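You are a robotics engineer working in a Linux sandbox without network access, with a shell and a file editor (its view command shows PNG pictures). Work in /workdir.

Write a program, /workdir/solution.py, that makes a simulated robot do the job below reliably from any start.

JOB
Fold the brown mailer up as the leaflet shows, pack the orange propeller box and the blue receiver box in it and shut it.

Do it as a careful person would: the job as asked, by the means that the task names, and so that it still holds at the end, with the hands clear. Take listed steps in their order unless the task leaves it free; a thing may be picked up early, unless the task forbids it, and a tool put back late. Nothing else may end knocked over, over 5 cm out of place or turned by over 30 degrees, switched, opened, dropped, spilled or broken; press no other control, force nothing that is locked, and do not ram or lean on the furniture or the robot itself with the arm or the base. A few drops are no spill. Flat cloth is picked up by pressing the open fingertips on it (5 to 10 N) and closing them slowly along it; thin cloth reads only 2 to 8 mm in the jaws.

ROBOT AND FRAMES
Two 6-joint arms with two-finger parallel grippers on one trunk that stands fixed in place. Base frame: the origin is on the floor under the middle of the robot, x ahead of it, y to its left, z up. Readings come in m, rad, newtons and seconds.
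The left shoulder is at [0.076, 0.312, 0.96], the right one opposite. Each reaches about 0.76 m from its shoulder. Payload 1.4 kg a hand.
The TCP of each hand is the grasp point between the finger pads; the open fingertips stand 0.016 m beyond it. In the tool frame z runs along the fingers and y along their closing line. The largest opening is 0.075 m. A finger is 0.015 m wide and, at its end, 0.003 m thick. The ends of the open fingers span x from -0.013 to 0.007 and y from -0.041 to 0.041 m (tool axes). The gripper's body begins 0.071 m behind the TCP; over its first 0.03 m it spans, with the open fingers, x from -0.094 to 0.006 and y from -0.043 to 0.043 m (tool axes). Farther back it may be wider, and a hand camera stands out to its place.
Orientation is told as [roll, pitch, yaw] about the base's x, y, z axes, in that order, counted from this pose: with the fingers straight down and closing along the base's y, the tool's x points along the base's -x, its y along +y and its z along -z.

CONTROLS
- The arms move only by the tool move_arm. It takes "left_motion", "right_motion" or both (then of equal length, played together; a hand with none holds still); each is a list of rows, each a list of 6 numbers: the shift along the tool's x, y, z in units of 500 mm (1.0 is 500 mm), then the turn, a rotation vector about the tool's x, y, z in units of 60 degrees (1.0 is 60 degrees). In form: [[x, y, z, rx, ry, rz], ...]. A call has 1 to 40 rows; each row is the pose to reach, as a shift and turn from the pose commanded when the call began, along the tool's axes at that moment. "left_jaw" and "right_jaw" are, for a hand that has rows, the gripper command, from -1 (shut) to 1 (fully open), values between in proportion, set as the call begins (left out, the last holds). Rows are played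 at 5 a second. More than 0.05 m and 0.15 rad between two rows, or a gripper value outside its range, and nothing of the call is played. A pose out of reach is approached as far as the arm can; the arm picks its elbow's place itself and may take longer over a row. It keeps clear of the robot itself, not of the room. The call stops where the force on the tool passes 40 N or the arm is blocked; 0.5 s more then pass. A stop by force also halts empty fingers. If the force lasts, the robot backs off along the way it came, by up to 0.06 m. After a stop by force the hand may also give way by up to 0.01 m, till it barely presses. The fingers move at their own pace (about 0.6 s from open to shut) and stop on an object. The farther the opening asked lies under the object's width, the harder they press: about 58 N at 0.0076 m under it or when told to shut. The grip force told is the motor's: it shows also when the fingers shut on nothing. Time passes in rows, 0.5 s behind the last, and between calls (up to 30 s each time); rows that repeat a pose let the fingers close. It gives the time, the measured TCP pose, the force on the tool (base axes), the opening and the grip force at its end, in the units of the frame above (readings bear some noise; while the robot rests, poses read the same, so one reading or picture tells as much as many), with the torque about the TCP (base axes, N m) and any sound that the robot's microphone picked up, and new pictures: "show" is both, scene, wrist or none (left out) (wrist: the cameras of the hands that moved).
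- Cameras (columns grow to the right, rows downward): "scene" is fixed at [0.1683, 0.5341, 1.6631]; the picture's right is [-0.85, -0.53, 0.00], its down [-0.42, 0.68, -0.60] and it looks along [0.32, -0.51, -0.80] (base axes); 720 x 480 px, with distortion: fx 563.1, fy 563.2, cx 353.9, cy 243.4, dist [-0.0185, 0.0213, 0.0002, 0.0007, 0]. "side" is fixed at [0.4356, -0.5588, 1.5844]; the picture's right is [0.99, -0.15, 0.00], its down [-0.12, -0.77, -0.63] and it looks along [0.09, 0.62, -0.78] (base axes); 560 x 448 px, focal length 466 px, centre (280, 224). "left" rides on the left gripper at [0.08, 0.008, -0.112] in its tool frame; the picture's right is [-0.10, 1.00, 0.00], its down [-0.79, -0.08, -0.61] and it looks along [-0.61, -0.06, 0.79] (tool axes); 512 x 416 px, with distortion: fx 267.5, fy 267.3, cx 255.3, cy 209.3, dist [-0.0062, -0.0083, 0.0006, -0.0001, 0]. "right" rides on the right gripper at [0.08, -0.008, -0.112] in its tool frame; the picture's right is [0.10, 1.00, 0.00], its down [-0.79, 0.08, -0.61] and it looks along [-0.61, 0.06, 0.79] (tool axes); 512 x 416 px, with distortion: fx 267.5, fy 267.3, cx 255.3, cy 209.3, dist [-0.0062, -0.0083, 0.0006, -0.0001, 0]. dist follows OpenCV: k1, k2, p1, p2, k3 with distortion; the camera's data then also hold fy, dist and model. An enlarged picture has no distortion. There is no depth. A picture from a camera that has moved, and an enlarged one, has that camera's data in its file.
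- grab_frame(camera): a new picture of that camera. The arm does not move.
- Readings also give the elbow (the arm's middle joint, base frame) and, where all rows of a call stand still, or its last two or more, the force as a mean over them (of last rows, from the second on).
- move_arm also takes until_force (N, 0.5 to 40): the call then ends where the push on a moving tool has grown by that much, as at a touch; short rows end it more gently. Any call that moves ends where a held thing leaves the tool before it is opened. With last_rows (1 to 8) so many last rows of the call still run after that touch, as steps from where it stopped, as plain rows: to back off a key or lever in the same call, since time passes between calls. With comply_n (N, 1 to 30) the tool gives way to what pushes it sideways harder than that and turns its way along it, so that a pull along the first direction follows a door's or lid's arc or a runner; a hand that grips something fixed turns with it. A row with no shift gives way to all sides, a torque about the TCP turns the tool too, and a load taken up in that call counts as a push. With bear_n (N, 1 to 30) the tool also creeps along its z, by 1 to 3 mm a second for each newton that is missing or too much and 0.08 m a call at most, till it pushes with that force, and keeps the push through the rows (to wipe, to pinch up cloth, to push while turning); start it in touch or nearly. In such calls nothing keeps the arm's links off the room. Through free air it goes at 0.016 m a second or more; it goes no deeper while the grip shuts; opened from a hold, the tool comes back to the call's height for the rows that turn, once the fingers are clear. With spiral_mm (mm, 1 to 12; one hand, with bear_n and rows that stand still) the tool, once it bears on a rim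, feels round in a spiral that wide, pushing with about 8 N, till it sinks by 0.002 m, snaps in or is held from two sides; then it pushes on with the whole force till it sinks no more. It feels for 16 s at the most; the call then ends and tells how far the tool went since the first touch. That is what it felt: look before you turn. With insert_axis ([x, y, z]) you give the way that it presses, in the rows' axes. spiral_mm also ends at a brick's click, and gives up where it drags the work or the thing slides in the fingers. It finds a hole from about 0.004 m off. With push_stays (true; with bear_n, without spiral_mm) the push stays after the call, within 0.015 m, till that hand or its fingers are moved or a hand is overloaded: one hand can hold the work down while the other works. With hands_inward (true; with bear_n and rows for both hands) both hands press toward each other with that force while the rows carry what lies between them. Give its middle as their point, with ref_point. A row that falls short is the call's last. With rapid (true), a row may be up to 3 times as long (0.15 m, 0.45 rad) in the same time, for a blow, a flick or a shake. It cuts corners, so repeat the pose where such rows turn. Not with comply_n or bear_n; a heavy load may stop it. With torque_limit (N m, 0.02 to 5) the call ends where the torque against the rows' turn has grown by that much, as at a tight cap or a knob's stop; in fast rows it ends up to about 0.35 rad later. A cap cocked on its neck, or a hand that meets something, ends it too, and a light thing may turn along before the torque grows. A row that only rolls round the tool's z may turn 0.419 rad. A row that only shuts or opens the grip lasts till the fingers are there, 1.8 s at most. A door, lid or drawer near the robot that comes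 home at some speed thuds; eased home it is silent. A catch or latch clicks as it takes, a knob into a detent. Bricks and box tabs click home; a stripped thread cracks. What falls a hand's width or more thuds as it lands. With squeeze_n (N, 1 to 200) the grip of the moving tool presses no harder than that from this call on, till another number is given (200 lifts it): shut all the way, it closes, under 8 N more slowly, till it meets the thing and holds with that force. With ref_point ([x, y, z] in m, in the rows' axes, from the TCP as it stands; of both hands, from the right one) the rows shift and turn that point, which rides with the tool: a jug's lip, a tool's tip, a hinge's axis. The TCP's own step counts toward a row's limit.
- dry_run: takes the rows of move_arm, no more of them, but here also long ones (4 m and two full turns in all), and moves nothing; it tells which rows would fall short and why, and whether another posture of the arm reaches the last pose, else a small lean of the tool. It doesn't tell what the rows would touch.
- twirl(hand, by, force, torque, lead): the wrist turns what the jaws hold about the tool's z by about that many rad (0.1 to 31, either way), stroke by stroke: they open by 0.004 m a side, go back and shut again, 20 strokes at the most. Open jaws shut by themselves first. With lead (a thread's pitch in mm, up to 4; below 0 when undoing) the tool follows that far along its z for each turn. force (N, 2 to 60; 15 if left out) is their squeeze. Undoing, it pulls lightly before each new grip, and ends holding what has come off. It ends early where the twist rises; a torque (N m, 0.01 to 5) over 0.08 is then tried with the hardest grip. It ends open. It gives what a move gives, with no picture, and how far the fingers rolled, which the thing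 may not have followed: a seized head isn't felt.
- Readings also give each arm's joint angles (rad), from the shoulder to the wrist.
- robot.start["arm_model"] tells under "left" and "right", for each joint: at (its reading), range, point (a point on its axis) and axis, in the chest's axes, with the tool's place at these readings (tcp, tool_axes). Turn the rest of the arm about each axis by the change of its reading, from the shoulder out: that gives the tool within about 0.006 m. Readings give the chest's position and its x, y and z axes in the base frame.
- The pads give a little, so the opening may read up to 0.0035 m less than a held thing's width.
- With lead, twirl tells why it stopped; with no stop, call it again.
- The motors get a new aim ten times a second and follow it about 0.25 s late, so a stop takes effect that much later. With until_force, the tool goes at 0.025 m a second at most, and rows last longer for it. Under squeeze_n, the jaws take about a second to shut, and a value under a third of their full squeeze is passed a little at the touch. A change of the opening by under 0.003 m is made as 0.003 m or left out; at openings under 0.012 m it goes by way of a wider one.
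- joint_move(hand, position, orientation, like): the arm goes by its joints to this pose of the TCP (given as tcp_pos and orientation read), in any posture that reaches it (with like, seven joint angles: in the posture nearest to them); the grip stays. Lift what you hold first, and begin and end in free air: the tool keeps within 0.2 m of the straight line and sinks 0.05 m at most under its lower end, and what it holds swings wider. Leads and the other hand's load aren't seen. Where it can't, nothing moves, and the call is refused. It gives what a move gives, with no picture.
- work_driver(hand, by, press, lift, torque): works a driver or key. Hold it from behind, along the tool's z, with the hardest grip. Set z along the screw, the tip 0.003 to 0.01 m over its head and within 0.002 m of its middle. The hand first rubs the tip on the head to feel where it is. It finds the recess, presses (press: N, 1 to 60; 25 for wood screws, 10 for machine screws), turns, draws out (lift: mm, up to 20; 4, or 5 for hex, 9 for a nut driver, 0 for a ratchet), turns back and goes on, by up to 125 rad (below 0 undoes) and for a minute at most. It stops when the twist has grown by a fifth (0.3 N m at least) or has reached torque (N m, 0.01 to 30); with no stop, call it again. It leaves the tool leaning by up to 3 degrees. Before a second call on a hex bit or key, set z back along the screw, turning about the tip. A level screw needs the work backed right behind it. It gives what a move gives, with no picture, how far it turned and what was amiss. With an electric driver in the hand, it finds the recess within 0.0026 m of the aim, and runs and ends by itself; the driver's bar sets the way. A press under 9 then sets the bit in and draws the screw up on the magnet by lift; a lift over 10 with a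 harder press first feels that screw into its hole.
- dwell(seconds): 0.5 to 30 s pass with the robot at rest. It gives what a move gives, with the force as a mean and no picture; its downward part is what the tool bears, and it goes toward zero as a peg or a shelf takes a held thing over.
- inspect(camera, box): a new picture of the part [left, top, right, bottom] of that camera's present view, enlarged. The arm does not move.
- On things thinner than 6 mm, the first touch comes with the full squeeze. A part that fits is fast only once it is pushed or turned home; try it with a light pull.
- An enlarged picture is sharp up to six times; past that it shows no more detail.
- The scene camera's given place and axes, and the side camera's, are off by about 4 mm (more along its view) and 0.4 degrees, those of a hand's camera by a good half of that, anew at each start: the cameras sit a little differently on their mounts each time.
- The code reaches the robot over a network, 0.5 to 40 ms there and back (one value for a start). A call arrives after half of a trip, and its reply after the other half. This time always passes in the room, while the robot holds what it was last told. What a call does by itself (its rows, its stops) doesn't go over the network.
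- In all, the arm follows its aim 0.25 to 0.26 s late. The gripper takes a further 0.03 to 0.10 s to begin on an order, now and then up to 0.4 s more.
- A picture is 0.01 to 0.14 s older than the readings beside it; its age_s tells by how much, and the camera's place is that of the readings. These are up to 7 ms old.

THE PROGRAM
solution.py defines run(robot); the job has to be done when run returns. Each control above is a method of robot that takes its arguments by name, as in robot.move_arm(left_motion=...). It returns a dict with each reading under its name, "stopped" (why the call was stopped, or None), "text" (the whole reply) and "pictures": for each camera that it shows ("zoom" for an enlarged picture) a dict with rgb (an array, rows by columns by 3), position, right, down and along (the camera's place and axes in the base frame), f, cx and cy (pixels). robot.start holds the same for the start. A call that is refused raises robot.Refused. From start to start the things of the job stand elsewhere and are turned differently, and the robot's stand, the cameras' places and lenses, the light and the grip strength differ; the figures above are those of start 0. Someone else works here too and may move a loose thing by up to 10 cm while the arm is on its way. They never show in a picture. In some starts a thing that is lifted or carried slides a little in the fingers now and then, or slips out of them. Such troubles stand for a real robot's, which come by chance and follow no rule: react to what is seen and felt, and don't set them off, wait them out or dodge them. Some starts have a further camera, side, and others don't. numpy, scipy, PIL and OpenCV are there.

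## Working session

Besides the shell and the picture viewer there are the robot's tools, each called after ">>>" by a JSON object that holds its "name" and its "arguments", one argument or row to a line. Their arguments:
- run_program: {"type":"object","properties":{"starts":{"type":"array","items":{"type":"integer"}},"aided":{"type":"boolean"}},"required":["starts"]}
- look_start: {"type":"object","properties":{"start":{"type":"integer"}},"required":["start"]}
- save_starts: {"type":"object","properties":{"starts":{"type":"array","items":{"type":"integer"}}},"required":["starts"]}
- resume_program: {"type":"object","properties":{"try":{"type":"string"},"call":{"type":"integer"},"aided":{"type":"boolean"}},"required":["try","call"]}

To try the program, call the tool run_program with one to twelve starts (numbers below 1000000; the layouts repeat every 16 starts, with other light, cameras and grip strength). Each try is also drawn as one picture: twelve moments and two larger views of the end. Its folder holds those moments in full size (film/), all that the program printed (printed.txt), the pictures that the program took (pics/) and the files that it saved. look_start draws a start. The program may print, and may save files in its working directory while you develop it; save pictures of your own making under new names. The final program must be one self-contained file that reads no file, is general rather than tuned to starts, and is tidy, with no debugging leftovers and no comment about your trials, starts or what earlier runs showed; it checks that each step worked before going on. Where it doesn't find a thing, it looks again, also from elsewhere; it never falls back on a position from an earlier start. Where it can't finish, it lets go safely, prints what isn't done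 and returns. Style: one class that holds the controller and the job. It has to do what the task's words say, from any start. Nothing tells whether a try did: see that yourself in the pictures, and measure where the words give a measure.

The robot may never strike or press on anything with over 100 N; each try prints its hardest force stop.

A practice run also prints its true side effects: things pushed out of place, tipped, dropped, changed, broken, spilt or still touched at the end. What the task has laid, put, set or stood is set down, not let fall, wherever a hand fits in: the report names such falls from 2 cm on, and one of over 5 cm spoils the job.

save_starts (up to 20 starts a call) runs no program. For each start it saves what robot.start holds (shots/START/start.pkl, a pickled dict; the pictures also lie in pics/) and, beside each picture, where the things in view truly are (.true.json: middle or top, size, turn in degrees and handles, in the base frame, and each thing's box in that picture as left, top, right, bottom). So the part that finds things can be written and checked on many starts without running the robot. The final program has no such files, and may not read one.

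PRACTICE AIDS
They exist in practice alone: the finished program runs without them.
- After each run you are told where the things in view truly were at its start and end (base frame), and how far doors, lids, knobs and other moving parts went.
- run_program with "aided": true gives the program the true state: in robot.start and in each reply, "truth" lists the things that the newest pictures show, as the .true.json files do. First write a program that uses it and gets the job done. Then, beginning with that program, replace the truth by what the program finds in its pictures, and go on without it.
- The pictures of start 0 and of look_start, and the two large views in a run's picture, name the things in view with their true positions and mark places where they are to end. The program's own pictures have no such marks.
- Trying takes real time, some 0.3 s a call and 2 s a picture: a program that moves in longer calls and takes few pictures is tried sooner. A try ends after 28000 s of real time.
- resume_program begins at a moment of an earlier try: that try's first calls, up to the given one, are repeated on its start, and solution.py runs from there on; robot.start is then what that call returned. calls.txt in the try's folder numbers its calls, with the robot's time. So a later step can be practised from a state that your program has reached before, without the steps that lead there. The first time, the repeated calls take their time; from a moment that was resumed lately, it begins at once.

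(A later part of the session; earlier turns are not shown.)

```bash
cd /workdir; cat src/f_steps.py
```

```text
    # ---------------------------------------------------------------- sliding the mailer

    def slide(self, tracks):
        """Press the shut fingertips on a thing at the first point of each hand's track and draw it along the rest."""
        poses = {}
        for hand, track in tracks.items():
            way = track[-1] - track[-2]
            lag = way / np.linalg.norm(way) * min(14, 4 + np.linalg.norm(track[-1] - track[0]) / 2)
            track = np.vstack([track, track[-1] + np.outer([0.5, 1, 1, 1], lag)]) + [0, 0, 1.5]
            choices = [[hand_pose(point, SIDE[hand] * camera, lean) for point in track]
                       for lean in (0, 8, 16, 28, 40) for camera in (120, 90, 150, 65)]
            poses[hand] = max(choices, key=lambda choice: min(0.1, self.reachable(hand, choice[::3])))
        self.travel({hand: shift(z=4) @ poses[hand][0] for hand in poses}, dict.fromkeys(poses, 0))
        self.play({hand: poses[hand][:1] * 4 + poses[hand] for hand in poses}, bear_n=4)
        self.glide({hand: [shift(z=60) @ self.aim[hand]] for hand in poses})
        for hand in poses:
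            self.resync(hand)

    def places_toward(self, goal, pivot, share, count):
        """Poses of the mailer on a share of the way to the goal, turning about the pivot."""
        way = apply(goal, pivot) - apply(self.mailer, pivot)
        swing = wrap(heading(goal[:, 0]) - heading(self.mailer[:, 0]))
        return [shift(*way * min(1, 2 * k if share < 1 else k)) @ self.mailer @ shift(*pivot) @ turn('z', swing * k)
                @ inv(shift(*pivot)) for k in np.linspace(0, share, count)]

    def off_place(self, goal):
        off = inv(goal) @ self.mailer
        return np.hypot(*off[:2, 3]) > 15 or abs(heading(off[:, 0])) > 6

    def slide_blank(self, goal):
        """Draw and turn the flat blank with both hands to a pose in which both arms can work on it."""
        card = np.zeros((420, 440), np.uint8)
        for *_, outline in PANELS.values():
            cv2.fillPoly(card, [np.round(outline[:, :2] + [220, 130]).astype(np.int32)], 1)
        rows, columns = np.nonzero(cv2.distanceTransform(card, cv2.DIST_L2, 3)[::10, ::10] > 18)
        spots = np.c_[columns * 10 - 220, rows * 10 - 130, np.full(len(rows), CARD)]

        def usable(share):
            tracks = np.stack([apply(place, spots) for place in self.places_toward(goal, [0, 48, 0], share, 26)], 1)
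            return {hand: tracks[(tracks[..., 0].min(1) > max(270, self.mat[0] + 5)) &
                                 (np.hypot(tracks[..., 0] - 60, tracks[..., 1] - 300 * side).max(1) < 505)]
                    for hand, side in SIDE.items()}

        for _ in range(9):
            if not self.off_place(goal):
                return
            swing = abs(wrap(heading(goal[:, 0]) - heading(self.mailer[:, 0])))
            for share in np.array([1, 0.6]) / np.ceil(swing / 60 + 0.01):
                tracks = usable(share)
                apart = tracks['left'][:, None, ::5] - tracks['right'][None, :, ::5]
                score = np.minimum(apart[..., 1].min(2), 270) - 0.05 * np.abs(apart[..., 0]).max(2)
                if score.size and score.max() > 222:
                    left, right = np.unravel_index(score.argmax(), score.shape)
                    self.slide({'left': tracks['left'][left], 'right': tracks['right'][right]})
                    break
            else:
                way = apply(goal, [0, 48, 0]) - apply(self.mailer, [0, 48, 0])
                starts = apply(self.mailer, spots)
                starts = starts[np.minimum(starts[:, 0], starts[:, 0] + way[0]) > max(270, self.mat[0] + 5)]
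                far = {hand: np.hypot(starts[:, 0] - 60, starts[:, 1] - 300 * side) for hand, side in SIDE.items()}
                hand = min(far, key=lambda hand: far[hand].min())
                start = starts[(np.maximum(far[hand], 470) + 0.1 * np.linalg.norm(starts - self.mailer[:3, 3], axis=1)).argmin()]
                self.park(OTHER[hand])
                self.slide({hand: start + np.outer(np.linspace(0, 1, 26), way)})
            self.look()
        raise Unfinished('the blank would not slide into place')

    def park(self, *hands):
        away = {hand: self.parked(hand) for hand in hands if np.abs(self.aim[hand] - self.parked(hand)).max() > 1}
        if away:
            self.travel(away)

    # ---------------------------------------------------------------- folding

    def crease(self, panel):
        """Frame on the table under a panel's crease in the flat blank, x pointing away from the middle."""
        return self.mailer @ turn('z', PANELS[panel][2]) @ shift(PANELS[panel][1])

    def across(self, crease, pad, out, lean, reach):
        """A hand that closes across a crease, its camera toward the robot and its fingers swung outward by `out`. The
        point `pad` lies on the closing line at the fingertips, `reach` outward of the middle."""
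        side = -np.sign(crease[0, 1])
        middle = np.array(pad) - reach * np.array([cos(out), 0, sin(out)])
        return crease @ hand_pose(middle, 90 * side, lean, -side * out)

    def hand_at(self, panel):
        """The hand on whose side a panel lies."""
        return 'left' if self.crease(panel)[1, 0] > 0 else 'right'

    def loosen(self, panel, along, length, lean):
        """Raise a flat flap a little: one fingertip bears inside the crease while the other takes the flap's edge and
        swings it up."""
        hand, crease, width = self.hand_at(panel), self.crease(panel), 75
        self.travel({hand: self.across(crease, [length + 5.5, along, 8], -1.2, lean, width / 2)}, {hand: width})
        if not self.press([hand], 15):
            return
        self.move(hand, jaw=0, rest=7, squeeze_n=10)
        self.press([hand], 25)
        width, depth = self.opening(hand), self.aim[hand][2, 3] + 1.5
        inner = (inv(crease) @ self.tip(hand))[0, 3] - width / 2
        for out in np.arange(3, 37, 3):
            if self.opening(hand) < length - 4:
                break
            self.move(hand, self.across(crease, [inner, along, depth], out, lean, -width / 2), pace=6, rest=0,
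                      squeeze_n=10)
            depth -= np.clip((26 - self.push(hand)) / 6, -1, 1.5)
        self.move(hand, shift(z=2) @ self.tip(hand), jaw=75, rest=4, squeeze_n=200)
        self.rise(hand, 40, rest=0)

    def hold(self, hand, pose, force=14):
        self.travel({hand: shift(z=7) @ pose}, {hand: 0})
        if not self.press([hand], force):
            raise Unfinished('found nothing to bear on')

    def ramp(self, crease, angle, radius, along, out, beyond, width, lean=12):
        """The outer finger's pad on a flap's edge that stands at an angle, the fingertip `beyond` it."""
        edge = [radius * cos(angle), along, CARD + radius * sin(angle)]
        return self.across(crease, edge, out, lean, width / 2) @ shift(z=beyond)

    def fold_front(self):
        hand, crease = self.hand_at('front'), self.crease('front')
        self.hold(OTHER[hand], self.across(crease, [-87, 0, CARD], 32, 12, 0))

        def pose(angle, radius):
            return self.ramp(crease, angle, radius, -22, np.interp(angle, [16, 50, 140], [-24, -28, -26]),
                             np.interp(angle, [10, 50, 90, 140], [8, 10, 10, 6]), 24)

        self.travel({hand: pose(8, 70)}, {hand: 24})
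        self.move(hand, pose(10, 57), *[pose(angle, 53) for angle in range(18, 143, 4)], pace=8)
        self.say('front on','lr',['front','left front ear'],())
        self.robot.dwell(seconds=12)
        self.move(hand, *[pose(angle, 55) for angle in range(134, 65, -6)], pace=8, rest=0)
        self.rise(hand, 45)
        self.say('front off','lr',['front','left front ear'],())
        self.rise(OTHER[hand], 30)

    def fold_back(self):
        hand, crease = self.hand_at('back'), self.crease('back')
        holder = self.across(crease, [-37, 0, CARD], 31, 12, 0)
        self.hold(OTHER[hand], holder)

        def under(angle, radius):
            return self.ramp(crease, angle, radius, 0, np.interp(angle, [3, 20, 45, 70], [-24, -28, -22, -4]),
                             np.interp(angle, [3, 15, 50], [8, 12, 20]), 40)

        def holding(angle, grip, back=0):
            hinge = np.array([57 * cos(angle), 0, 57 * sin(angle) + CARD / 2])
            return self.across(crease, hinge + grip * np.array([sin(back), 0, cos(back)]), -back, 12, 0)

        def leading(angle):
            lead, sink = np.interp(angle, [0, 60, 100, 138], [0, 11, 14, 3]), np.interp(angle, [85, 100], [0, 3])
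            return shift(*-lead * crease[:3, 0]) @ holding(angle, grip - sink, np.interp(angle, [50, 90, 104, 130], [0, 14, 14, 0]))

        self.travel({hand: under(2.6, 221)}, {hand: 40})
        angles = [*range(3, 21, 2), *range(22, 71, 4)]
        self.move(hand, *[under(angle, np.interp(angle, [3, 10, 70], [208, 206, 204])) for angle in angles],
                  self.across(crease, [70, 0, 96], -2, 12, 20), pace=10)
        self.move(hand, holding(0, 88), jaw=0, rest=5)
        self.press([hand], 6)
        grip = self.tip(hand)[2, 3] - CARD / 2
        self.move(hand, *map(leading, range(0, 97, 4)), pace=6)
        away = self.across(crease, [-84, 0, 80], 31, 12, 0)
        self.move(OTHER[hand], away, shift(*crease[:3, 0] * -100) @ away)
        self.move(hand, *map(leading, range(100, 163, 4)), pace=6)
        self.say('back on','l',['back','lid','left back ear'],())
        self.robot.dwell(seconds=12)
        self.move(hand, *[holding(angle, grip, (148 - angle) / 3) for angle in range(148, 91, -4)], pace=6)
        self.move(hand, jaw=45, rest=3)
        self.move(hand, self.aim[hand] @ shift(z=-95))
        self.say('back off','',['back','lid','left back ear'],())

    def steer(self, goal):
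        """Take the front wall between the fingers and draw the mailer to a pose."""
        grips = [(hand, hand_pose([30 * side, -51 - 45 * cos(self.fold['front']), 34], 90 - 90 * side, lean))
                 for hand in SIDE for side in (1, -1) for lean in (0, 15, 30)]
        for _ in range(5):
            if not self.off_place(goal):
                return
            for share in (1, 0.6, 0.3):
                places = self.places_toward(goal, [0, 0, 0], share, 25)
                slacks = [self.reachable(hand, [shift(z=z) @ place @ grip for place in places[::6] for z in (0, 60)])
                          for hand, grip in grips]
                if max(slacks) > 0.05:
                    break
            hand, grip = grips[np.argmax(slacks)]
            self.park(OTHER[hand])
            self.travel({hand: shift(z=50) @ self.mailer @ grip}, {hand: 44})
            self.move(hand, self.mailer @ grip, pace=10)
            self.move(hand, jaw=0, rest=5)
            self.move(hand, *[shift(z=2.5) @ place @ grip for place in places], places[-1] @ grip, pace=8, rest=2)
            self.move(hand, jaw=30, rest=4)
            self.rise(hand, 60)
            self.mailer = places[-1]
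            self.look()
        raise Unfinished('the mailer would not turn into place')

    def beside(self, hand, point, lean, out, reach=0.0):
        """A hand at its own end of the mailer, closing along X, with the camera toward the robot and the wrist tilted
        outward. The point's X counts outward; it lies on the closing line, `reach` inward of the fingertips' middle."""
        x, y, z = point
        side = SIDE[hand]
        return self.at([-side * (x + reach * cos(out)), y, z - reach * sin(out)], -90, lean, side * out)

    def stand_by(self, *hands):
        self.travel({hand: self.beside(hand, [175, 0, 135], 15, 20) for hand in hands})

    def hold_floor(self, hand, y=0):
        self.stand_by(OTHER[hand])
        self.hold(hand, self.beside(hand, [14, y, CARD], 24, 22), 22)

    def fold_ear(self, hand, wall, last):
        """Sweep an ear inward with the shut fingertips, low down so that its wall hardly gives."""
        ear = f'{hand} {wall} ear'

        def pose(angle, behind=6):
            frame = panel_frames({**self.fold, ear: angle, wall: min(87, self.fold[wall]) - np.interp(angle, [90, 150], [0, 6])})[ear]
            x, y, z = apply(frame, [-SIDE[hand] * 119, 66 if wall == 'back' else -66, -behind])
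            return self.beside(hand, [abs(x), y, z], np.interp(angle, [0, 70], [14, 31 if wall == 'back' else 23]), 47)

        first = self.fold[ear] - 3
        start = pose(first, 20)
        self.travel({hand: start @ shift(z=-40)}, {hand: 0})
        self.move(hand, start, *map(pose, np.linspace(first, last, 18)), pace=8, rest=2)
        self.robot.dwell(seconds=6)
        self.move(hand, *map(pose, np.linspace(last, 60, 10)), pose(60) @ shift(z=-50), pace=10)
        self.say('ear off','',[wall,ear],((-SIDE[hand]*80,0,30),110))

    def raise_side(self, hand):
        """Scoop the side flap up, then pinch it and break its upper crease, so that this crease leads in the roll."""
        crease = self.crease(hand + ' outer')

        def under(angle, radius, beyond):
            return self.ramp(crease, angle, radius, 0, np.interp(angle, [5, 40, 70], [-30, -34, -30]), beyond, 36, 20)

        def pinch(outer, slope, reach=0):
            top = [57 * cos(outer), -8 * crease[0, 1], CARD / 2 + 57 * sin(outer)]
            return self.across(crease, top, slope - 90, 20, reach) @ shift(z=3)

        P=[hand+' '+n for n in ('outer','top','inner','front ear','back ear')]+['front','back']; Z=((-SIDE[hand]*110,0,50),130)
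        self.travel({hand: under(4, 131, 8)}, {hand: 36})
        self.move(hand, under(4, 117, 8), under(7, 115, 15), pace=5)
        self.move(hand, *[under(angle, 116, 15) for angle in range(10, 71, 5)], pinch(62, 62, 16), pace=8)
        self.move(hand, pinch(62, 62), jaw=0, pace=4, rest=4, squeeze_n=20)
        self.move(hand, *[pinch(angle, angle) for angle in range(70, 95, 8)], pace=7, rest=4)
        self.say('up',hand[0],P,Z)
        self.move(hand, *[pinch(94 - 62 * k, 94 + 10 * k) for k in np.linspace(0, 1, 9)], pace=7, rest=2)
        self.say('bent',hand[0],P[:3],Z)
        self.move(hand, pinch(42, 86), jaw=40, pace=10, squeeze_n=200)
        self.move(hand, self.aim[hand] @ shift(z=-80))
        self.say('raised',hand[0],P,Z)

    def square_wall(self, hand, wall):
        """Take an ear between the fingers and draw its wall upright."""
        ear, sign = f'{hand} {wall} ear', 1 if wall == 'back' else -1

        def pose(angle):
            frame = panel_frames({**self.fold, wall: angle, ear: 88})[ear]
            x, y, z = apply(frame, [-SIDE[hand] * 113, sign * 78, 0])
            return self.beside(hand, [abs(x), y, z], 21 + sign * (angle - 80) / 2, 0)

        first = self.fold[wall]
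        self.travel({hand: pose(first) @ shift(z=-45)}, {hand: 34})
        self.move(hand, pose(first), pace=10)
        self.move(hand, jaw=0, rest=5, squeeze_n=8)
        self.move(hand, *[shift(*self.mailer[:3, 1] * -sign * k * 9) @ pose(first + k * (94 - first)) for k in np.linspace(0, 1, 5)], pace=4, rest=3)
        P=[hand+' '+n for n in ('front ear','back ear')]+['front','back']
        self.move(hand, self.tip(hand), jaw=30, rest=3, squeeze_n=200)
        self.move(hand, self.aim[hand] @ shift(z=-45))
        self.say('levelled','',P,((-SIDE[hand]*80,0,50),110))

    def roll_side(self, hand):
        """Push the side flap up and over the ears with one finger, close the other on it, and draw its tab down."""
        def on_inner(outer, rolled, radius, out, width, behind=2.0):
            slope, top = outer + rolled, outer + min(90, 0.8 * rolled)
            x = 86 + 57 * cos(outer) + 4.7 * cos(top) + radius * cos(slope) + behind * sin(slope)
            z = CARD / 2 + 57 * sin(outer) + 4.7 * sin(top) + radius * sin(slope) - behind * cos(slope)
            return self.beside(hand, [x, 0, z], 21, out, width / 2)

        P=[hand+' '+n for n in ('outer','top','inner','front ear','back ear')]+['front','back']; Z=((-SIDE[hand]*80,0,50),110)
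        outer, rolled = self.fold[hand + ' outer'], self.fold[hand + ' top'] + self.fold[hand + ' inner']
        start = on_inner(outer, rolled, 38, 30, 60, 24)
        self.travel({hand: start @ shift(z=-30)}, {hand: 60})
        self.move(hand, start, on_inner(outer + 10, rolled + 3, 38, 30, 60, 8), on_inner(72, rolled + 5, 37, 28, 60, 4),
                  on_inner(86, max(50, rolled + 10), 36, 26, 60), on_inner(92, max(65, rolled + 15), 35, 24, 60),
                  on_inner(92, 80, 34, 22, 60), pace=7)
        for rolled, out, width in ((84, 21, 45), (104, 17, 41), (122, 13, 35), (138, 9, 28), (152, 5, 20)):
            self.move(hand, on_inner(91, rolled, 33, out, width), jaw=width, pace=6, rest=0)
        self.move(hand, self.beside(hand, [79, 0, 13], 21, 0), pace=6, rest=0)
        self.move(hand, self.beside(hand, [83, 0, 17], 21, 0), jaw=0, rest=6, squeeze_n=40)
        self.say('shut',hand[0],P,Z)
        clicks, height = self.clicks, self.tip(hand)[2, 3]
        self.move(hand, jaw=0, rest=2, squeeze_n=14)
        for sink in (7, 11, 15, 18):
            if self.clicks == clicks:
                self.move(hand, self.beside(hand, [83, 0, height - sink], 21, 0), pace=3)
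                self.say('z%d'%sink,hand[0],P[:3],Z)
        self.move(hand, shift(z=2) @ self.tip(hand), jaw=30, rest=3, squeeze_n=200)
        self.rise(hand, 70)
        self.say('off',hand[0],P,Z)
        return self.clicks > clicks
```

```bash
cd /workdir; cat dev.py mk.py off.py x1.py x3.py sh.py p.sh
```

```text
# ---- development harness
import pickle, base64, zlib, time
from scipy.spatial import cKDTree
np.set_printoptions(precision=1,suppress=True,linewidth=200)
class Proxy:
    def __init__(s,r,n=0): s.dry=0; s._r=r; s.n=n; s.start=r.start; s.Refused=r.Refused; s.truth={}; s.note(r.start)
    def note(s,o):
        for t in o.get('truth',[]) if isinstance(o,dict) else []: s.truth[t['name']]=t
    def __getattr__(s,k):
        f=getattr(s._r,k)
        def g(**kw):
            if k=='move_arm' and getattr(s,'dry',0):
                t=s._r.dry_run(**{a:b for a,b in kw.items() if a.endswith('motion')})['text']; s.n+=1
                if 'short' in t and 'no row' not in t.lower(): print('DRY',s.n,'gap',round(s.dry),t[:150])
            s.n+=1; o=f(**kw); s.note(o)
            if k=='move_arm':
                if o['stopped']: print('STOP',s.n,o['stopped'][:150])
                elif not o['text'].startswith('time_s'): print('NOTE',s.n,o['text'].split('time_s')[0][:250])
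                for w in ('click','thud','crack','sound'):
                    if w in o['text']: i=o['text'].find(w); print('SOUND',s.n,o['text'][max(0,i-30):i+50].replace('\n',' ')); break
            return o
        return g
def tname(n):
    return 'brown mailer '+{'front':'front wall','back':'back wall','tuck':'tuck flap'}.get(n,n).replace('outer','outer wall').replace('inner','inner wall').replace(' top',' wall top').replace('wing','lid wing')
def _box(lo,hi,st):
    g=[np.linspace(a,b,max(2,int(np.ceil((b-a)/st))+1)) for a,b in zip(lo,hi)]
    P=np.stack(np.meshgrid(*g,indexing='ij'),-1).reshape(-1,3); return P[((P==lo)|(P==hi)).any(1)]
def _cyl(a,b,r,st):
    a,b=np.array(a,float),np.array(b,float); d=b-a; L=np.linalg.norm(d); d/=L
    u=np.cross(d,[.3,.5,.81]); u/=np.linalg.norm(u); v=np.cross(d,u); t=np.linspace(0,2*np.pi,int(2*np.pi*r/st)+1)[:-1]
    ring=np.outer(np.cos(t),u)+np.outer(np.sin(t),v)
    return np.vstack([a+d*s+ring*r for s in np.linspace(0,L,int(L/st)+2)]+[a+ring[::2]*r/2,b+ring[::2]*r/2,[a,b]])
def _fing():
    P=[]
    for d in np.r_[0,3,7,np.arange(12,85,6)]:
        x0=np.interp(d,[0,16,40,58,68,72,90],[-8,-20,-40,-60,-90,-95,-95]); x1=np.interp(d,[0,30],[4.5,6]); t=np.interp(d,[0,30,75,90],[3,9.5,25,25])
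        for x in np.linspace(x0,x1,int((x1-x0)/7)+2):
            tt=3+(t-3)*np.clip((x-x0)/(-20-x0+1e-9),.45,1) if x<-20 else t
            P+=[(x,0,-d),(x,tt,-d)]+([(x,tt/2,-d)] if tt>10 and x in(x0,x1) else [])
    return np.array(P)
_F=_fing()
_B={sg:np.vstack([_box([-94,-43,-101],[6,43,-87],10),_cyl([-48,0,-101],[-48,0,-206],30,11),_box([-104,-15,-128],[-80,15,-91],10),_box([-15,-6+8*sg,-135],[66,6+8*sg,-123],12),_box([66,-13+8*sg,-146],[97,13+8*sg,-115],10)]) for sg in(1,-1)}
def cloud(j,h,T,w,arm=True):
    P=apply(T,np.vstack([_F+[0,w/2,0],(_F+[0,w/2,0])*[1,-1,1],_B[SIDE[h]]]))
    if not arm: return P
    S,E,G,W,_=j.links(h,j.solve(h,T)[0]); y=S[:3,1]; A=lambda F,*p:apply(F,p)
    return np.vstack([P,_cyl(A(G,25,0,-74),A(G,90,0,-74),33,14),_cyl(A(G,35,0,-44),G[:3,3],30,16),_cyl(G[:3,3]-y*42,G[:3,3]+y*42,36,16),_cyl(G[:3,3],A(E,-60,0,0),36,20),_cyl(E[:3,3]-y*50,E[:3,3]+y*50,50,22)])
def pframes(ang):
    T={}
    for n,(par,c,a,_) in PANELS.items():
        H=turn('z',a)@shift(c); T[n]=shift(z=.75) if par is None else T[par]@H@turn('y',-ang.get(n,0))@inv(H)
    return T
def polydist(P,poly):
    a=poly[:,:2]; b=np.roll(a,-1,0); d=b-a; v=P[:,None,:2]-a
    t=np.clip((v*d).sum(-1)/(d*d).sum(-1),0,1); e=np.linalg.norm(v-t[...,None]*d,axis=-1).min(1)
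    cr=((a[:,1]>P[:,None,1])!=(b[:,1]>P[:,None,1]))&(v[...,0]<v[...,1]*d[:,0]/(d[:,1]+1e-12))
    return np.hypot(np.where(cr.sum(1)%2,0,e),P[:,2])
def shelfgap(P):
    e=np.stack([P[:,0]-172,P[:,2]-155],1); return (np.linalg.norm(np.maximum(e,0),axis=1)+np.minimum(e.max(1),0)).min()
def cardgap(j,P,ang,lim=12):
    T=pframes(ang); g={n:polydist(apply(inv(j.mailer@T[n]),P),PANELS[n][3]).min() for n in PANELS}
    return {n:round(float(v)) for n,v in g.items() if v<lim}
class Dev(MailerJob):
    AIDED=True; CHECK=True
    def play(s,paths,jaws=None,**o):
        if s.CHECK:
            n=max(map(len,paths.values())); w={h:(jaws or {}).get(h,s.opening(h)) for h in SIDE}; lo=dict(gap=999,shelf=999,slack=9)
            for i in sorted({*range(0,n,3),n-1}):
                T={h:paths[h][min(i,len(paths[h])-1)] if h in paths else s.aim[h] for h in SIDE}
                P={h:cloud(s,h,T[h],w[h]) for h in SIDE}
                lo['gap']=min(lo['gap'],cKDTree(P['left']).query(P['right'][::2],distance_upper_bound=60)[0].min())
                for h in paths: lo['shelf']=min(lo['shelf'],shelfgap(P[h])); lo['slack']=min(lo['slack'],s.joints_for(h,T[h])[1])
            s.robot.dry=lo['gap']<45 and lo['gap']
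            if lo['gap']<12 or lo['shelf']<3 or lo['slack']<.02: print('WARN',s.robot.n+1,list(paths),{k:round(float(v),2) for k,v in lo.items()})
        r=MailerJob.play(s,paths,jaws,**o)
        for h in paths:
            e=s.tip(h)[:3,3]-s.aim[h][:3,3]
            if np.linalg.norm(e)>20 and len(paths[h])>1 and paths[h][-1] is paths[h][-2]: print('FAR',s.robot.n,h,e,np.round(s.reply[h+'_force']))
        return r
    def usecal(s,st):
        for h in SIDE:
            c=CAL[st,h]; tool=shift(z=-16)@twist(np.r_[np.array(c['tp'])*1000,c['tr']])@shift(z=16)
            s.error[h]=np.r_[c['off'],c['sag'],untwist(tool),np.array(c['bp'])*1000,c['br']]; s.aim[h]=s.true_pose(h,s.command[h])
    def zoom(s,p=(0,0,30),half=150,cam=None):
        cam=cam or getattr(s,'CAM','scene'); pics=s.__dict__.setdefault('_pics',{})
        if cam not in pics: pics[cam]={k:v for k,v in s.robot.grab_frame(camera=cam)['pictures'][cam].items() if k!='rgb'}
        c=pics[cam]; d=(apply(s.mailer,p)+[0,0,740])/1000-c['position']; z=d@c['along']; u,v=c['f']*(d@c['right'])/z+c['cx'],c['f']*(d@c['down'])/z+c['cy']; r=c['f']*half/1000/z
        W,H=(720,480) if cam=='scene' else (560,448)
        return s.robot.inspect(camera=cam,box=[int(max(0,u-r)),int(max(0,v-r)),int(min(W,u+r)),int(min(H,v+r))])
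    def true_state(s):
        t=s.robot.truth; m=t['brown mailer']
        return shift(m['centre'][0]*1000,m['centre'][1]*1000)@turn('z',m['yaw']),{n:t[tname(n)]['now'] if tname(n) in t else 0. for n in PANELS}
    def cheat(s,*a,**k):
        s.zoom(*a,**k); s.mailer,s.fold=s.true_state()
    def say(s,tag,hands='',parts=(),pic=None):
        if pic is not None: s.zoom(*pic)
        out=[s.robot.n,tag]
        for h in SIDE:
            if h[0] in hands:
                p=s.local_tip(h)[:3,3]; out+=[h[0],p,'e',p-(inv(s.mailer)@s.aim[h])[:3,3],'F',(s.mailer[:3,:3].T@s.reply[h+'_force']).round(),'w',round(s.opening(h),1)]
        if parts and 'brown mailer' in s.robot.truth:
            M,f=s.true_state(); D=inv(s.mailer)@M; out+=[[f[n] for n in parts],D[:2,3].round(),round(heading(D[:,0])),s.robot.truth['brown mailer']['tilt']]
        print(*out)
    def check(s,name):
        d={k:v for k,v in s.__dict__.items() if k not in('robot','reply','start')}; d['_n']=s.robot.n; d['_truth']=s.robot.truth
        pickle.dump(d,open(f'ck_{name}.pkl','wb')); print('CK',name,s.robot.n,'t',s.reply['time_s'])
def begin(robot,cls=None):
    j=(cls or Dev)(Proxy(robot))
    if CK:
        d=pickle.loads(zlib.decompress(base64.b64decode(CK))); j.robot.n=d.pop('_n'); j.robot.truth=d.pop('_truth'); j.__dict__.update(d)
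    return j
Dev.look=lambda s,*a:s.cheat((0,0,50),230)
import sys,glob,base64,zlib,pickle,os
a=sys.argv[1:]
s=''.join(open(f).read() for f in sorted(glob.glob('src/*.py')) if a and not f.endswith('z_run.py') or not a)
if a:
    ck=''
    if len(a)>1:
        d=glob.glob(f'runs/{a[1]}*')[0]; b=open(f'{d}/ck_{a[2]}.pkl','rb').read(); ck=base64.b64encode(zlib.compress(b)).decode()
        print('try',os.path.basename(d),'call',pickle.loads(b)['_n'])
    s+='\n'+open('calc.py').read()+f'CK={ck!r}\n'+open('dev.py').read()+open(a[0]).read()
open('solution.py','w').write(s); compile(s,'s','exec')
import glob,pickle,sys
exec(''.join(open(f).read() for f in sorted(glob.glob('/workdir/src/*.py')) if not f.endswith('z_run.py'))+'\n'+open('/workdir/calc.py').read()+"CK=''\n"+open('/workdir/dev.py').read())
class Stub:
    Refused=Exception
    def __init__(s,i): s.start=pickle.load(open(f'/workdir/shots/{i}/start.pkl','rb'))
def draw(j,clouds,ang,c=(0,0,100),half=240,px=400):
    T=pframes(ang); out=[]
    for V in (np.array([[1,0,0],[0,1,0]]),np.array([[1,0,0],[0,0,1]]),np.array([[0,1,0],[0,0,1]])):
        im=np.full((px,px,3),255,np.uint8); f=lambda P:(((P-c)@V.T)*[1,-1]*px/2/half+px/2).astype(np.int32)
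        for P,col in zip(clouds,((0,0,255),(255,0,0),(0,160,0))):
            for u in f(apply(inv(j.mailer),P)): cv2.circle(im,tuple(map(int,u)),0,col,-1)
        for n in PANELS: cv2.polylines(im,[f(apply(T[n],PANELS[n][3]))],True,(0,90,150),1,cv2.LINE_AA)
        out.append(im)
    return np.hstack(out)
def report(j,tag,ang,**hands):
    P={h:cloud(j,h,T,w) for h,(T,w) in hands.items()}
    print(tag,*[f"{h[0]}: slack {j.joints_for(h,hands[h][0])[1]:.2f} shelf {shelfgap(P[h]):.0f} z {P[h][len(_F)*2:,2].min():.0f} {cardgap(j,P[h],ang)}" for h in P],*(['gap',round(cKDTree(P['left']).query(P['right'])[0].min())] if len(P)>1 else []))
    return list(P.values())
class Off(Dev):
    """ideal robot, no physics"""
    def play(s,paths,jaws=None,**o):
        n=max(map(len,paths.values())); w={h:(jaws or {}).get(h,s.opening(h)) for h in SIDE}; lo=dict(gap=999,shelf=999,slack=9); s.robot.n+=1
        for i in sorted({*range(0,n,2),n-1}):
            T={h:paths[h][min(i,len(paths[h])-1)] if h in paths else s.aim[h] for h in SIDE}
            P={h:cloud(s,h,T[h],w[h]) for h in SIDE}
            lo['gap']=min(lo['gap'],cKDTree(P['left']).query(P['right'][::2],distance_upper_bound=40)[0].min())
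            for h in paths: lo['shelf']=min(lo['shelf'],shelfgap(P[h])); lo['slack']=min(lo['slack'],s.joints_for(h,T[h])[1])
        if lo['gap']<14 or lo['shelf']<6 or lo['slack']<.04:
            import traceback; print('WARN',[f'{f.name}:{f.lineno}' for f in traceback.extract_stack()[-5:-1]],list(paths),{k:round(float(v),2) for k,v in lo.items()})
        for h in paths: s.aim[h]=paths[h][-1]; s.reply[h+'_grip_width']=w[h]/1000
        return True
    def tip(s,h): return s.aim[h] if hasattr(s,'aim') else MailerJob.tip(s,h)
    def press(s,*a,**k): return True
    def say(s,*a,**k): pass
    def cheat(s,*a,**k): pass
    def resync(s,h): pass
    def check(s,n): pass
def offjob(run=None,ck=None,i=2):
    st=Stub(i); st.dwell=lambda **k:None; j=Off(Proxy(st)); j.reply=dict(j.reply)
    if run:
        d=pickle.load(open(glob.glob(f'/workdir/runs/{run}*/ck_{ck}.pkl')[0],'rb')); j.robot.n=d.pop('_n'); j.robot.truth=d.pop('_truth'); j.__dict__.update(d); j.mailer,j.fold=j.true_state()
    return j
def both(j): j.cheat((110,0,30)); j.cheat((-110,0,30))
def go(j):
    j.mailer,j.fold=j.true_state(); j.mat=(265,-85)
    j.park('left','right')
    j.slide_blank(shift(395,-70)); j.check('placed')
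    j.park('left'); j.loosen('front',-25,57.2,15); j.park('right'); j.cheat()
    j.loosen('tuck',0,52.8,15); j.say('loose','',['front','tuck','lid','back'],((0,200,0),100)); j.cheat(); j.check('looseA')
    j.fold_front(); j.park('left'); j.cheat(); j.check('front')
    j.fold_back(); j.check('back')
    j.cheat(); j.steer(shift(410,-90)@turn('z',-90)); j.say('steered','',['front','back','lid']); j.check('B')
    for h in SIDE:
        j.stand_by(OTHER[h])
        j.loosen(h+' inner',15*SIDE[h],56.1,20); j.say('loose','',[h+' '+n for n in ('outer','top','inner')],((-SIDE[h]*150,0,0),100)); j.cheat()
    j.check('loose')
    for h in SIDE:
        j.hold_floor(OTHER[h],-20); j.cheat((-SIDE[h]*80,0,30))
        j.fold_ear(h,'back',146); j.cheat((-SIDE[h]*80,0,30)); j.fold_ear(h,'front',146)
    j.check('ears')
    for h in ('right','left'):
        j.hold_floor(OTHER[h]); both(j); j.raise_side(h)
    j.check('raised')
    both(j); j.square_wall('left','front'); both(j); j.square_wall('left','back'); j.check('level')
    both(j); print(j.roll_side('left')); j.check('rolled')
    j.rise('right',40); j.hold_floor('left'); both(j); print(j.roll_side('right')); j.check('box')
def run(robot):
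    j=begin(robot); j.usecal(2); go(j)
def both(j): j.cheat((110,0,30)); j.cheat((-110,0,30))
def go(j):
    both(j); print(j.roll_side('left')); j.check('rolled')
    j.rise('right',40); j.hold_floor('left'); both(j); print(j.roll_side('right')); j.rise('left',70); j.park('left','right'); j.cheat(); j.check('box')
    j.robot.grab_frame(camera='scene')
def run(robot): go(begin(robot))
import sys
from util import *
d=sorted(glob.glob('runs/*'))[-1] if sys.argv[1]=='-' else glob.glob(f'runs/{sys.argv[1]}*')[0]
fs=sorted(glob.glob(d+'/pics/*'+(sys.argv[5] if len(sys.argv)>5 else '')+'*.png')); sel=[fs[i] for i in eval(sys.argv[2])] if sys.argv[2][0]=='[' else eval('fs['+sys.argv[2]+']'); print([os.path.basename(f) for f in sel])
px=int(sys.argv[4]) if len(sys.argv)>4 else 400
ims=[Image.open(f).convert('RGB') for f in sel]; ims=[np.array(i.resize((px,int(px*i.height/i.width)),Image.LANCZOS)) for i in ims]
sheet(ims,int(sys.argv[3]),'v/a.png')
d=$(ls -d /workdir/runs/* | tail -1); n=$(wc -c < $d/printed.txt); echo $d; [ $n -gt 2900 ] && head -c $((n-2850)) $d/printed.txt | cut -c1-${1:-170}; true
```

```bash
cd /workdir; ls runs | tail -5; ls runs/059*/ runs/059*/pics | tail -40; ls v; cat util.py | head -60
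```

```text
055_start2
056_start2
057_start2
058_start2
059_start2
ck_rolled.pkl
film
film.png
pics
printed.txt
solution.py

runs/059_start2/pics:
324_zoom.json
324_zoom.png
325_zoom.json
325_zoom.png
326_zoom.json
326_zoom.png
339_zoom.json
339_zoom.png
344_zoom.json
344_zoom.png
347_zoom.json
347_zoom.png
350_zoom.json
350_zoom.png
355_zoom.json
355_zoom.png
369_zoom.json
369_zoom.png
370_zoom.json
370_zoom.png
380_zoom.json
380_zoom.png
383_zoom.json
383_zoom.png
385_zoom.json
385_zoom.png
388_zoom.json
388_zoom.png
392_zoom.json
392_zoom.png
393_scene.json
393_scene.png
a.png
all0.png
all1.png
b.png
c.png
import json,pickle,numpy as np,cv2,glob,os
from PIL import Image
def loadpic(path):
    d=json.load(open(path[:-4]+'.json'))
    d={k:(np.array(v) if isinstance(v,list) else v) for k,v in d.items()}
    d['rgb']=np.array(Image.open(path).convert('RGB'))
    return d
def project(p,P):
    d=np.asarray(P,float)-p['position']
    z=d@p['along']; x=d@p['right']/z; y=d@p['down']/z
    if 'dist' in p:
        k1,k2,p1,p2,k3=p['dist']; r2=x*x+y*y; s=1+k1*r2+k2*r2*r2+k3*r2**3
        x,y=x*s+2*p1*x*y+p2*(r2+2*x*x), y*s+p1*(r2+2*y*y)+2*p2*x*y
    return np.stack([p['f']*x+p['cx'],p.get('fy',p['f'])*y+p['cy']],-1)
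def ortho(p,o,yaw,xr,yr,res,z=0.742):
    xs=np.arange(xr[0],xr[1],res); ys=np.arange(yr[1],yr[0],-res)
    X,Y=np.meshgrid(xs,ys); c,s=np.cos(yaw),np.sin(yaw)
    P=np.stack([o[0]+c*X-s*Y,o[1]+s*X+c*Y,np.full_like(X,z)],-1)
    uv=project(p,P).astype(np.float32)
    return cv2.remap(p['rgb'],uv[...,0],uv[...,1],cv2.INTER_CUBIC)
def truth(i):
    th={}
    for f in glob.glob(f'shots/{i}/pics/*.true.json'):
        for t in json.load(open(f))['things']: th[t['name']]=t
    return th
def sheet(ims,cols,path,scale=1):
    ims=[Image.open(i).convert('RGB') if isinstance(i,str) else Image.fromarray(i) for i in ims]
    if scale!=1: ims=[i.resize((int(i.width*scale),int(i.height*scale)),Image.LANCZOS) for i in ims]
    w=max(i.width for i in ims); h=max(i.height for i in ims)
    W=Image.new('RGB',(w*cols,h*((len(ims)+cols-1)//cols)))
    for j,i in enumerate(ims): W.paste(i,(j%cols*w,j//cols*h))
    W.save(path)
```

View /workdir/start0/pics/000_scene.png

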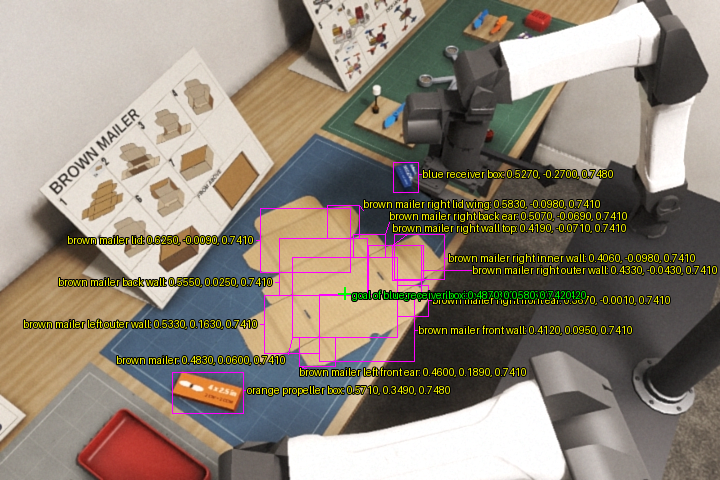

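View /workdir/runs/059_start2/pics/393_scene.png

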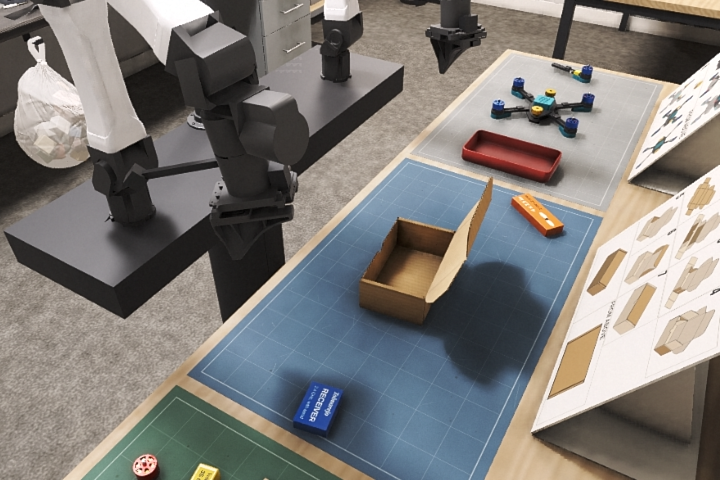

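```bash
cd /workdir; ls runs/059_start2 | head -30; python - <<'E'
import pickle
d=pickle.load(open('runs/059_start2/ck_box.pkl','rb'))
for n,t in d['_truth'].items():
    print(n,{k:v for k,v in t.items() if k not in('name','box')})
E
```

```text
calls.txt
ck_box.pkl
ck_rolled.pkl
film
film.png
pics
printed.txt
solution.py
brown mailer {'centre': [0.451, -0.101, 0.741], 'size': [0.171, 0.102, 0.002], 'yaw': -82.0, 'tilt': 0, 'foot_top_z': [0.74, 0.742]}
orange propeller box {'centre': [0.579, 0.179, 0.748], 'size': [0.11, 0.038, 0.017], 'yaw': 143.0, 'tilt': 0, 'foot_top_z': [0.74, 0.757]}
brown mailer inside {'top': [0.455, -0.1, 0.742], 'size': [0.132, 0.076], 'yaw': -82.0}
blue receiver box {'centre': [0.465, -0.389, 0.748], 'size': [0.066, 0.046, 0.017], 'yaw': -78.0, 'tilt': 0, 'foot_top_z': [0.74, 0.757]}
arm {'centre': [0.406, 0.555, 0.763], 'size': [0.119, 0.03, 0.046], 'yaw': -140.0, 'tilt': 0, 'foot_top_z': [0.74, 0.786]}
gold thumb nut {'centre': [0.459, 0.546, 0.768], 'size': [0.025, 0.025, 0.016], 'yaw': -90.0, 'tilt': 0, 'foot_top_z': [0.76, 0.776]}
top deck {'centre': [0.459, 0.6, 0.766], 'size': [0.132, 0.056, 0.018], 'yaw': -90.0, 'tilt': 0, 'foot_top_z': [0.757, 0.775]}
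carbon bottom plate {'centre': [0.459, 0.6, 0.754], 'size': [0.134, 0.066, 0.028], 'yaw': -90.0, 'tilt': 0, 'foot_top_z': [0.74, 0.768]}
scrap tray {'centre': [0.469, 0.345, 0.755], 'size': [0.1, 0.19, 0.03], 'yaw': -90.0, 'tilt': 0, 'foot_top_z': [0.74, 0.77]}
quadcopter motor {'centre': [0.334, -0.57, 0.754], 'size': [0.028, 0.028, 0.029], 'yaw': 30.0, 'tilt': 0, 'foot_top_z': [0.74, 0.769]}
yellow flight battery {'centre': [0.409, -0.565, 0.75], 'size': [0.07, 0.026, 0.021], 'yaw': -78.0, 'tilt': 0, 'foot_top_z': [0.74, 0.761]}
brown mailer right inner wall {'centre': [0.462, -0.181, 0.77], 'handles': [[0.462, -0.181, 0.75]], 'moves': 'turns', 'axis': [-0.99, -0.14, 0.0], 'pivot': [0.462, -0.182, 0.798], 'now': 92.2, 'shut_open': [90.0, 0.0]}
brown mailer right front ear {'centre': [0.434, -0.188, 0.768], 'handles': [[0.451, -0.186, 0.764]], 'moves': 'turns', 'axis': [0.01, 0.0, 1.0], 'pivot': [0.413, -0.191, 0.77], 'now': 89.4, 'shut_open': [90.0, 0.0]}
brown mailer right wall top {'centre': [0.463, -0.184, 0.798], 'moves': 'turns', 'axis': [-0.99, -0.14, 0.0], 'pivot': [0.463, -0.186, 0.798], 'now': 87.1, 'shut_open': [90.0, 0.0]}
brown mailer right outer wall {'centre': [0.463, -0.186, 0.77], 'moves': 'turns', 'axis': [-0.99, -0.14, 0.0], 'pivot': [0.463, -0.186, 0.741], 'now': 89.5, 'shut_open': [90.0, 0.0]}
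brown mailer left inner wall {'centre': [0.44, -0.021, 0.77], 'handles': [[0.44, -0.021, 0.75]], 'moves': 'turns', 'axis': [0.99, 0.14, 0.0], 'pivot': [0.439, -0.02, 0.798], 'now': 86.7, 'shut_open': [90.0, 0.0]}
brown mailer right back ear {'centre': [0.492, -0.18, 0.768], 'handles': [[0.475, -0.182, 0.765]], 'moves': 'turns', 'axis': [-0.02, 0.0, -1.0], 'pivot': [0.514, -0.176, 0.77], 'now': 89.4, 'shut_open': [90.0, 0.0]}
brown mailer left wall top {'centre': [0.439, -0.018, 0.798], 'moves': 'turns', 'axis': [0.99, 0.14, 0.0], 'pivot': [0.439, -0.016, 0.798], 'now': 92.5, 'shut_open': [90.0, 0.0]}
brown mailer left back ear {'centre': [0.469, -0.015, 0.768], 'handles': [[0.452, -0.017, 0.765]], 'moves': 'turns', 'axis': [0.02, 0.0, 1.0], 'pivot': [0.491, -0.012, 0.77], 'now': 90.1, 'shut_open': [90.0, 0.0]}
brown mailer left outer wall {'centre': [0.439, -0.016, 0.77], 'moves': 'turns', 'axis': [0.99, 0.14, 0.0], 'pivot': [0.439, -0.016, 0.741], 'now': 89.5, 'shut_open': [90.0, 0.0]}
brown mailer left lid wing {'centre': [0.511, 0.013, 0.842], 'handles': [[0.513, 0.033, 0.851]], 'moves': 'turns', 'axis': [0.5, 0.07, 0.86], 'pivot': [0.513, -0.008, 0.84], 'now': 0.1, 'shut_open': [90.0, 0.0]}
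brown mailer back wall {'centre': [0.502, -0.094, 0.77], 'moves': 'turns', 'axis': [0.14, -0.99, 0.0], 'pivot': [0.501, -0.094, 0.741], 'now': 89.1, 'shut_open': [90.0, 0.0]}
brown mailer lid {'centre': [0.527, -0.09, 0.841], 'moves': 'turns', 'axis': [0.14, -0.99, 0.0], 'pivot': [0.503, -0.093, 0.798], 'now': -28.3, 'shut_open': [90.0, 0.0]}
brown mailer left front ear {'centre': [0.411, -0.022, 0.768], 'handles': [[0.427, -0.02, 0.764]], 'moves': 'turns', 'axis': [-0.01, 0.0, -1.0], 'pivot': [0.389, -0.026, 0.77], 'now': 89.4, 'shut_open': [90.0, 0.0]}
brown mailer front wall {'centre': [0.401, -0.108, 0.769], 'moves': 'turns', 'axis': [-0.14, 0.99, 0.0], 'pivot': [0.4, -0.108, 0.741], 'now': 90.5, 'shut_open': [90.0, 0.0]}
brown mailer tuck flap {'centre': [0.519, -0.09, 0.908], 'handles': [[0.518, -0.09, 0.925]], 'moves': 'turns', 'axis': [0.0, -1.0, 0.0], 'pivot': [0.52, -0.09, 0.882], 'now': 33.7, 'shut_open': [90.0, 0.0]}
brown mailer right lid wing {'centre': [0.541, -0.188, 0.843], 'handles': [[0.549, -0.207, 0.851]], 'moves': 'turns', 'axis': [-0.48, -0.07, -0.87], 'pivot': [0.537, -0.167, 0.841], 'now': 0.1, 'shut_open': [90.0, 0.0]}
```

```bash
cd /workdir; tail -25 runs/059_start2/printed.txt | cut -c1-220; tail -30 runs/059_start2/calls.txt | cut -c1-160; python sh.py 059 "[0,1,7,8,9,10,13,14]" 4 300
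```

```text
295 shut l [-85.5   1.1  18.8] e [-2.5  1.1  1.8] F [1. 1. 4.] w 5.7 [89.7, 80.4, 100.1, 89.5, 89.4, 90.5, 85.7] [0. 1.] 0 0
300 z7 l [-85.7   0.8  17.8] e [-2.7  0.8  6. ] F [-1.  0. 10.] w 6.1 [89.8, 80.4, 100.0] [0. 1.] 0 0
303 z11 l [-86.1   1.2  16.7] e [-3.1  1.2  8.9] F [-1.  0. 15.] w 6.1 [90.0, 81.1, 99.3] [0. 1.] 0 0
SOUND 305 , [-0.0005, 0.0, 1.0]] heard: click
306 z15 l [-86.2   1.   15.1] e [-3.2  1.  11.3] F [-3. -3. 18.] w 6.1 [90.3, 88.0, 92.5] [0. 1.] 0 0
311 off l [-88.2   0.5  85.3] e [-2.  -0.5 -1.8] F [-0. -1. -0.] w 30.0 [89.5, 87.5, 91.7, 89.4, 89.4, 90.5, 87.9] [0. 1.] 0 0
True
CK rolled 311 t 522.4
335 shut r [84.8  3.2 20.3] e [1.8 3.2 3.3] F [1. 2. 7.] w 5.7 [90.3, 79.0, 101.4, 89.7, 89.8, 90.5, 88.5] [0. 0.] 0 0
338 z7 r [85.3  3.2 19. ] e [2.3 3.2 5.7] F [-1. -2. 15.] w 6.1 [90.3, 79.3, 101.1] [0. 0.] 0 0
SOUND 339 -0.0006, 0.0002, 1.0]] heard: click
340 z11 r [85.3  3.1 17.8] e [2.3 3.1 8.5] F [ 1. -4. 16.] w 6.1 [90.3, 87.4, 93.1] [0. 0.] 0 0
343 off r [86.   2.9 89.4] e [ 0.7 -0.2 -0.4] F [-0.  0. -2.] w 30.0 [89.5, 87.1, 92.2, 89.4, 89.4, 90.5, 88.8] [1. 1.] 0 0
True
CK box 346 t 565.1
318 531.5 s move_arm
319 532.2 s move_arm
320 532.9 s move_arm
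321 533.7 s move_arm
322 534.4 s move_arm
323 535.1 s move_arm
324 535.1 s inspect
325 535.2 s inspect
326 537.4 s move_arm
327 543.1 s move_arm
328 544.3 s move_arm
329 545.3 s move_arm
330 546.2 s move_arm
331 547.1 s move_arm
332 548.1 s move_arm
333 549.2 s move_arm
334 551.2 s move_arm
335 551.2 s inspect
336 552.3 s move_arm
337 553.5 s move_arm
338 553.5 s inspect
339 555.2 s move_arm
340 555.2 s inspect
341 556.5 s move_arm
342 558.1 s move_arm
343 558.1 s inspect
344 559.6 s move_arm
345 565.1 s move_arm
346 565.1 s inspect
347 565.1 s grab_frame
['324_zoom.png', '325_zoom.png', '355_zoom.png', '369_zoom.png', '370_zoom.png', '380_zoom.png', '388_zoom.png', '392_zoom.png']
```

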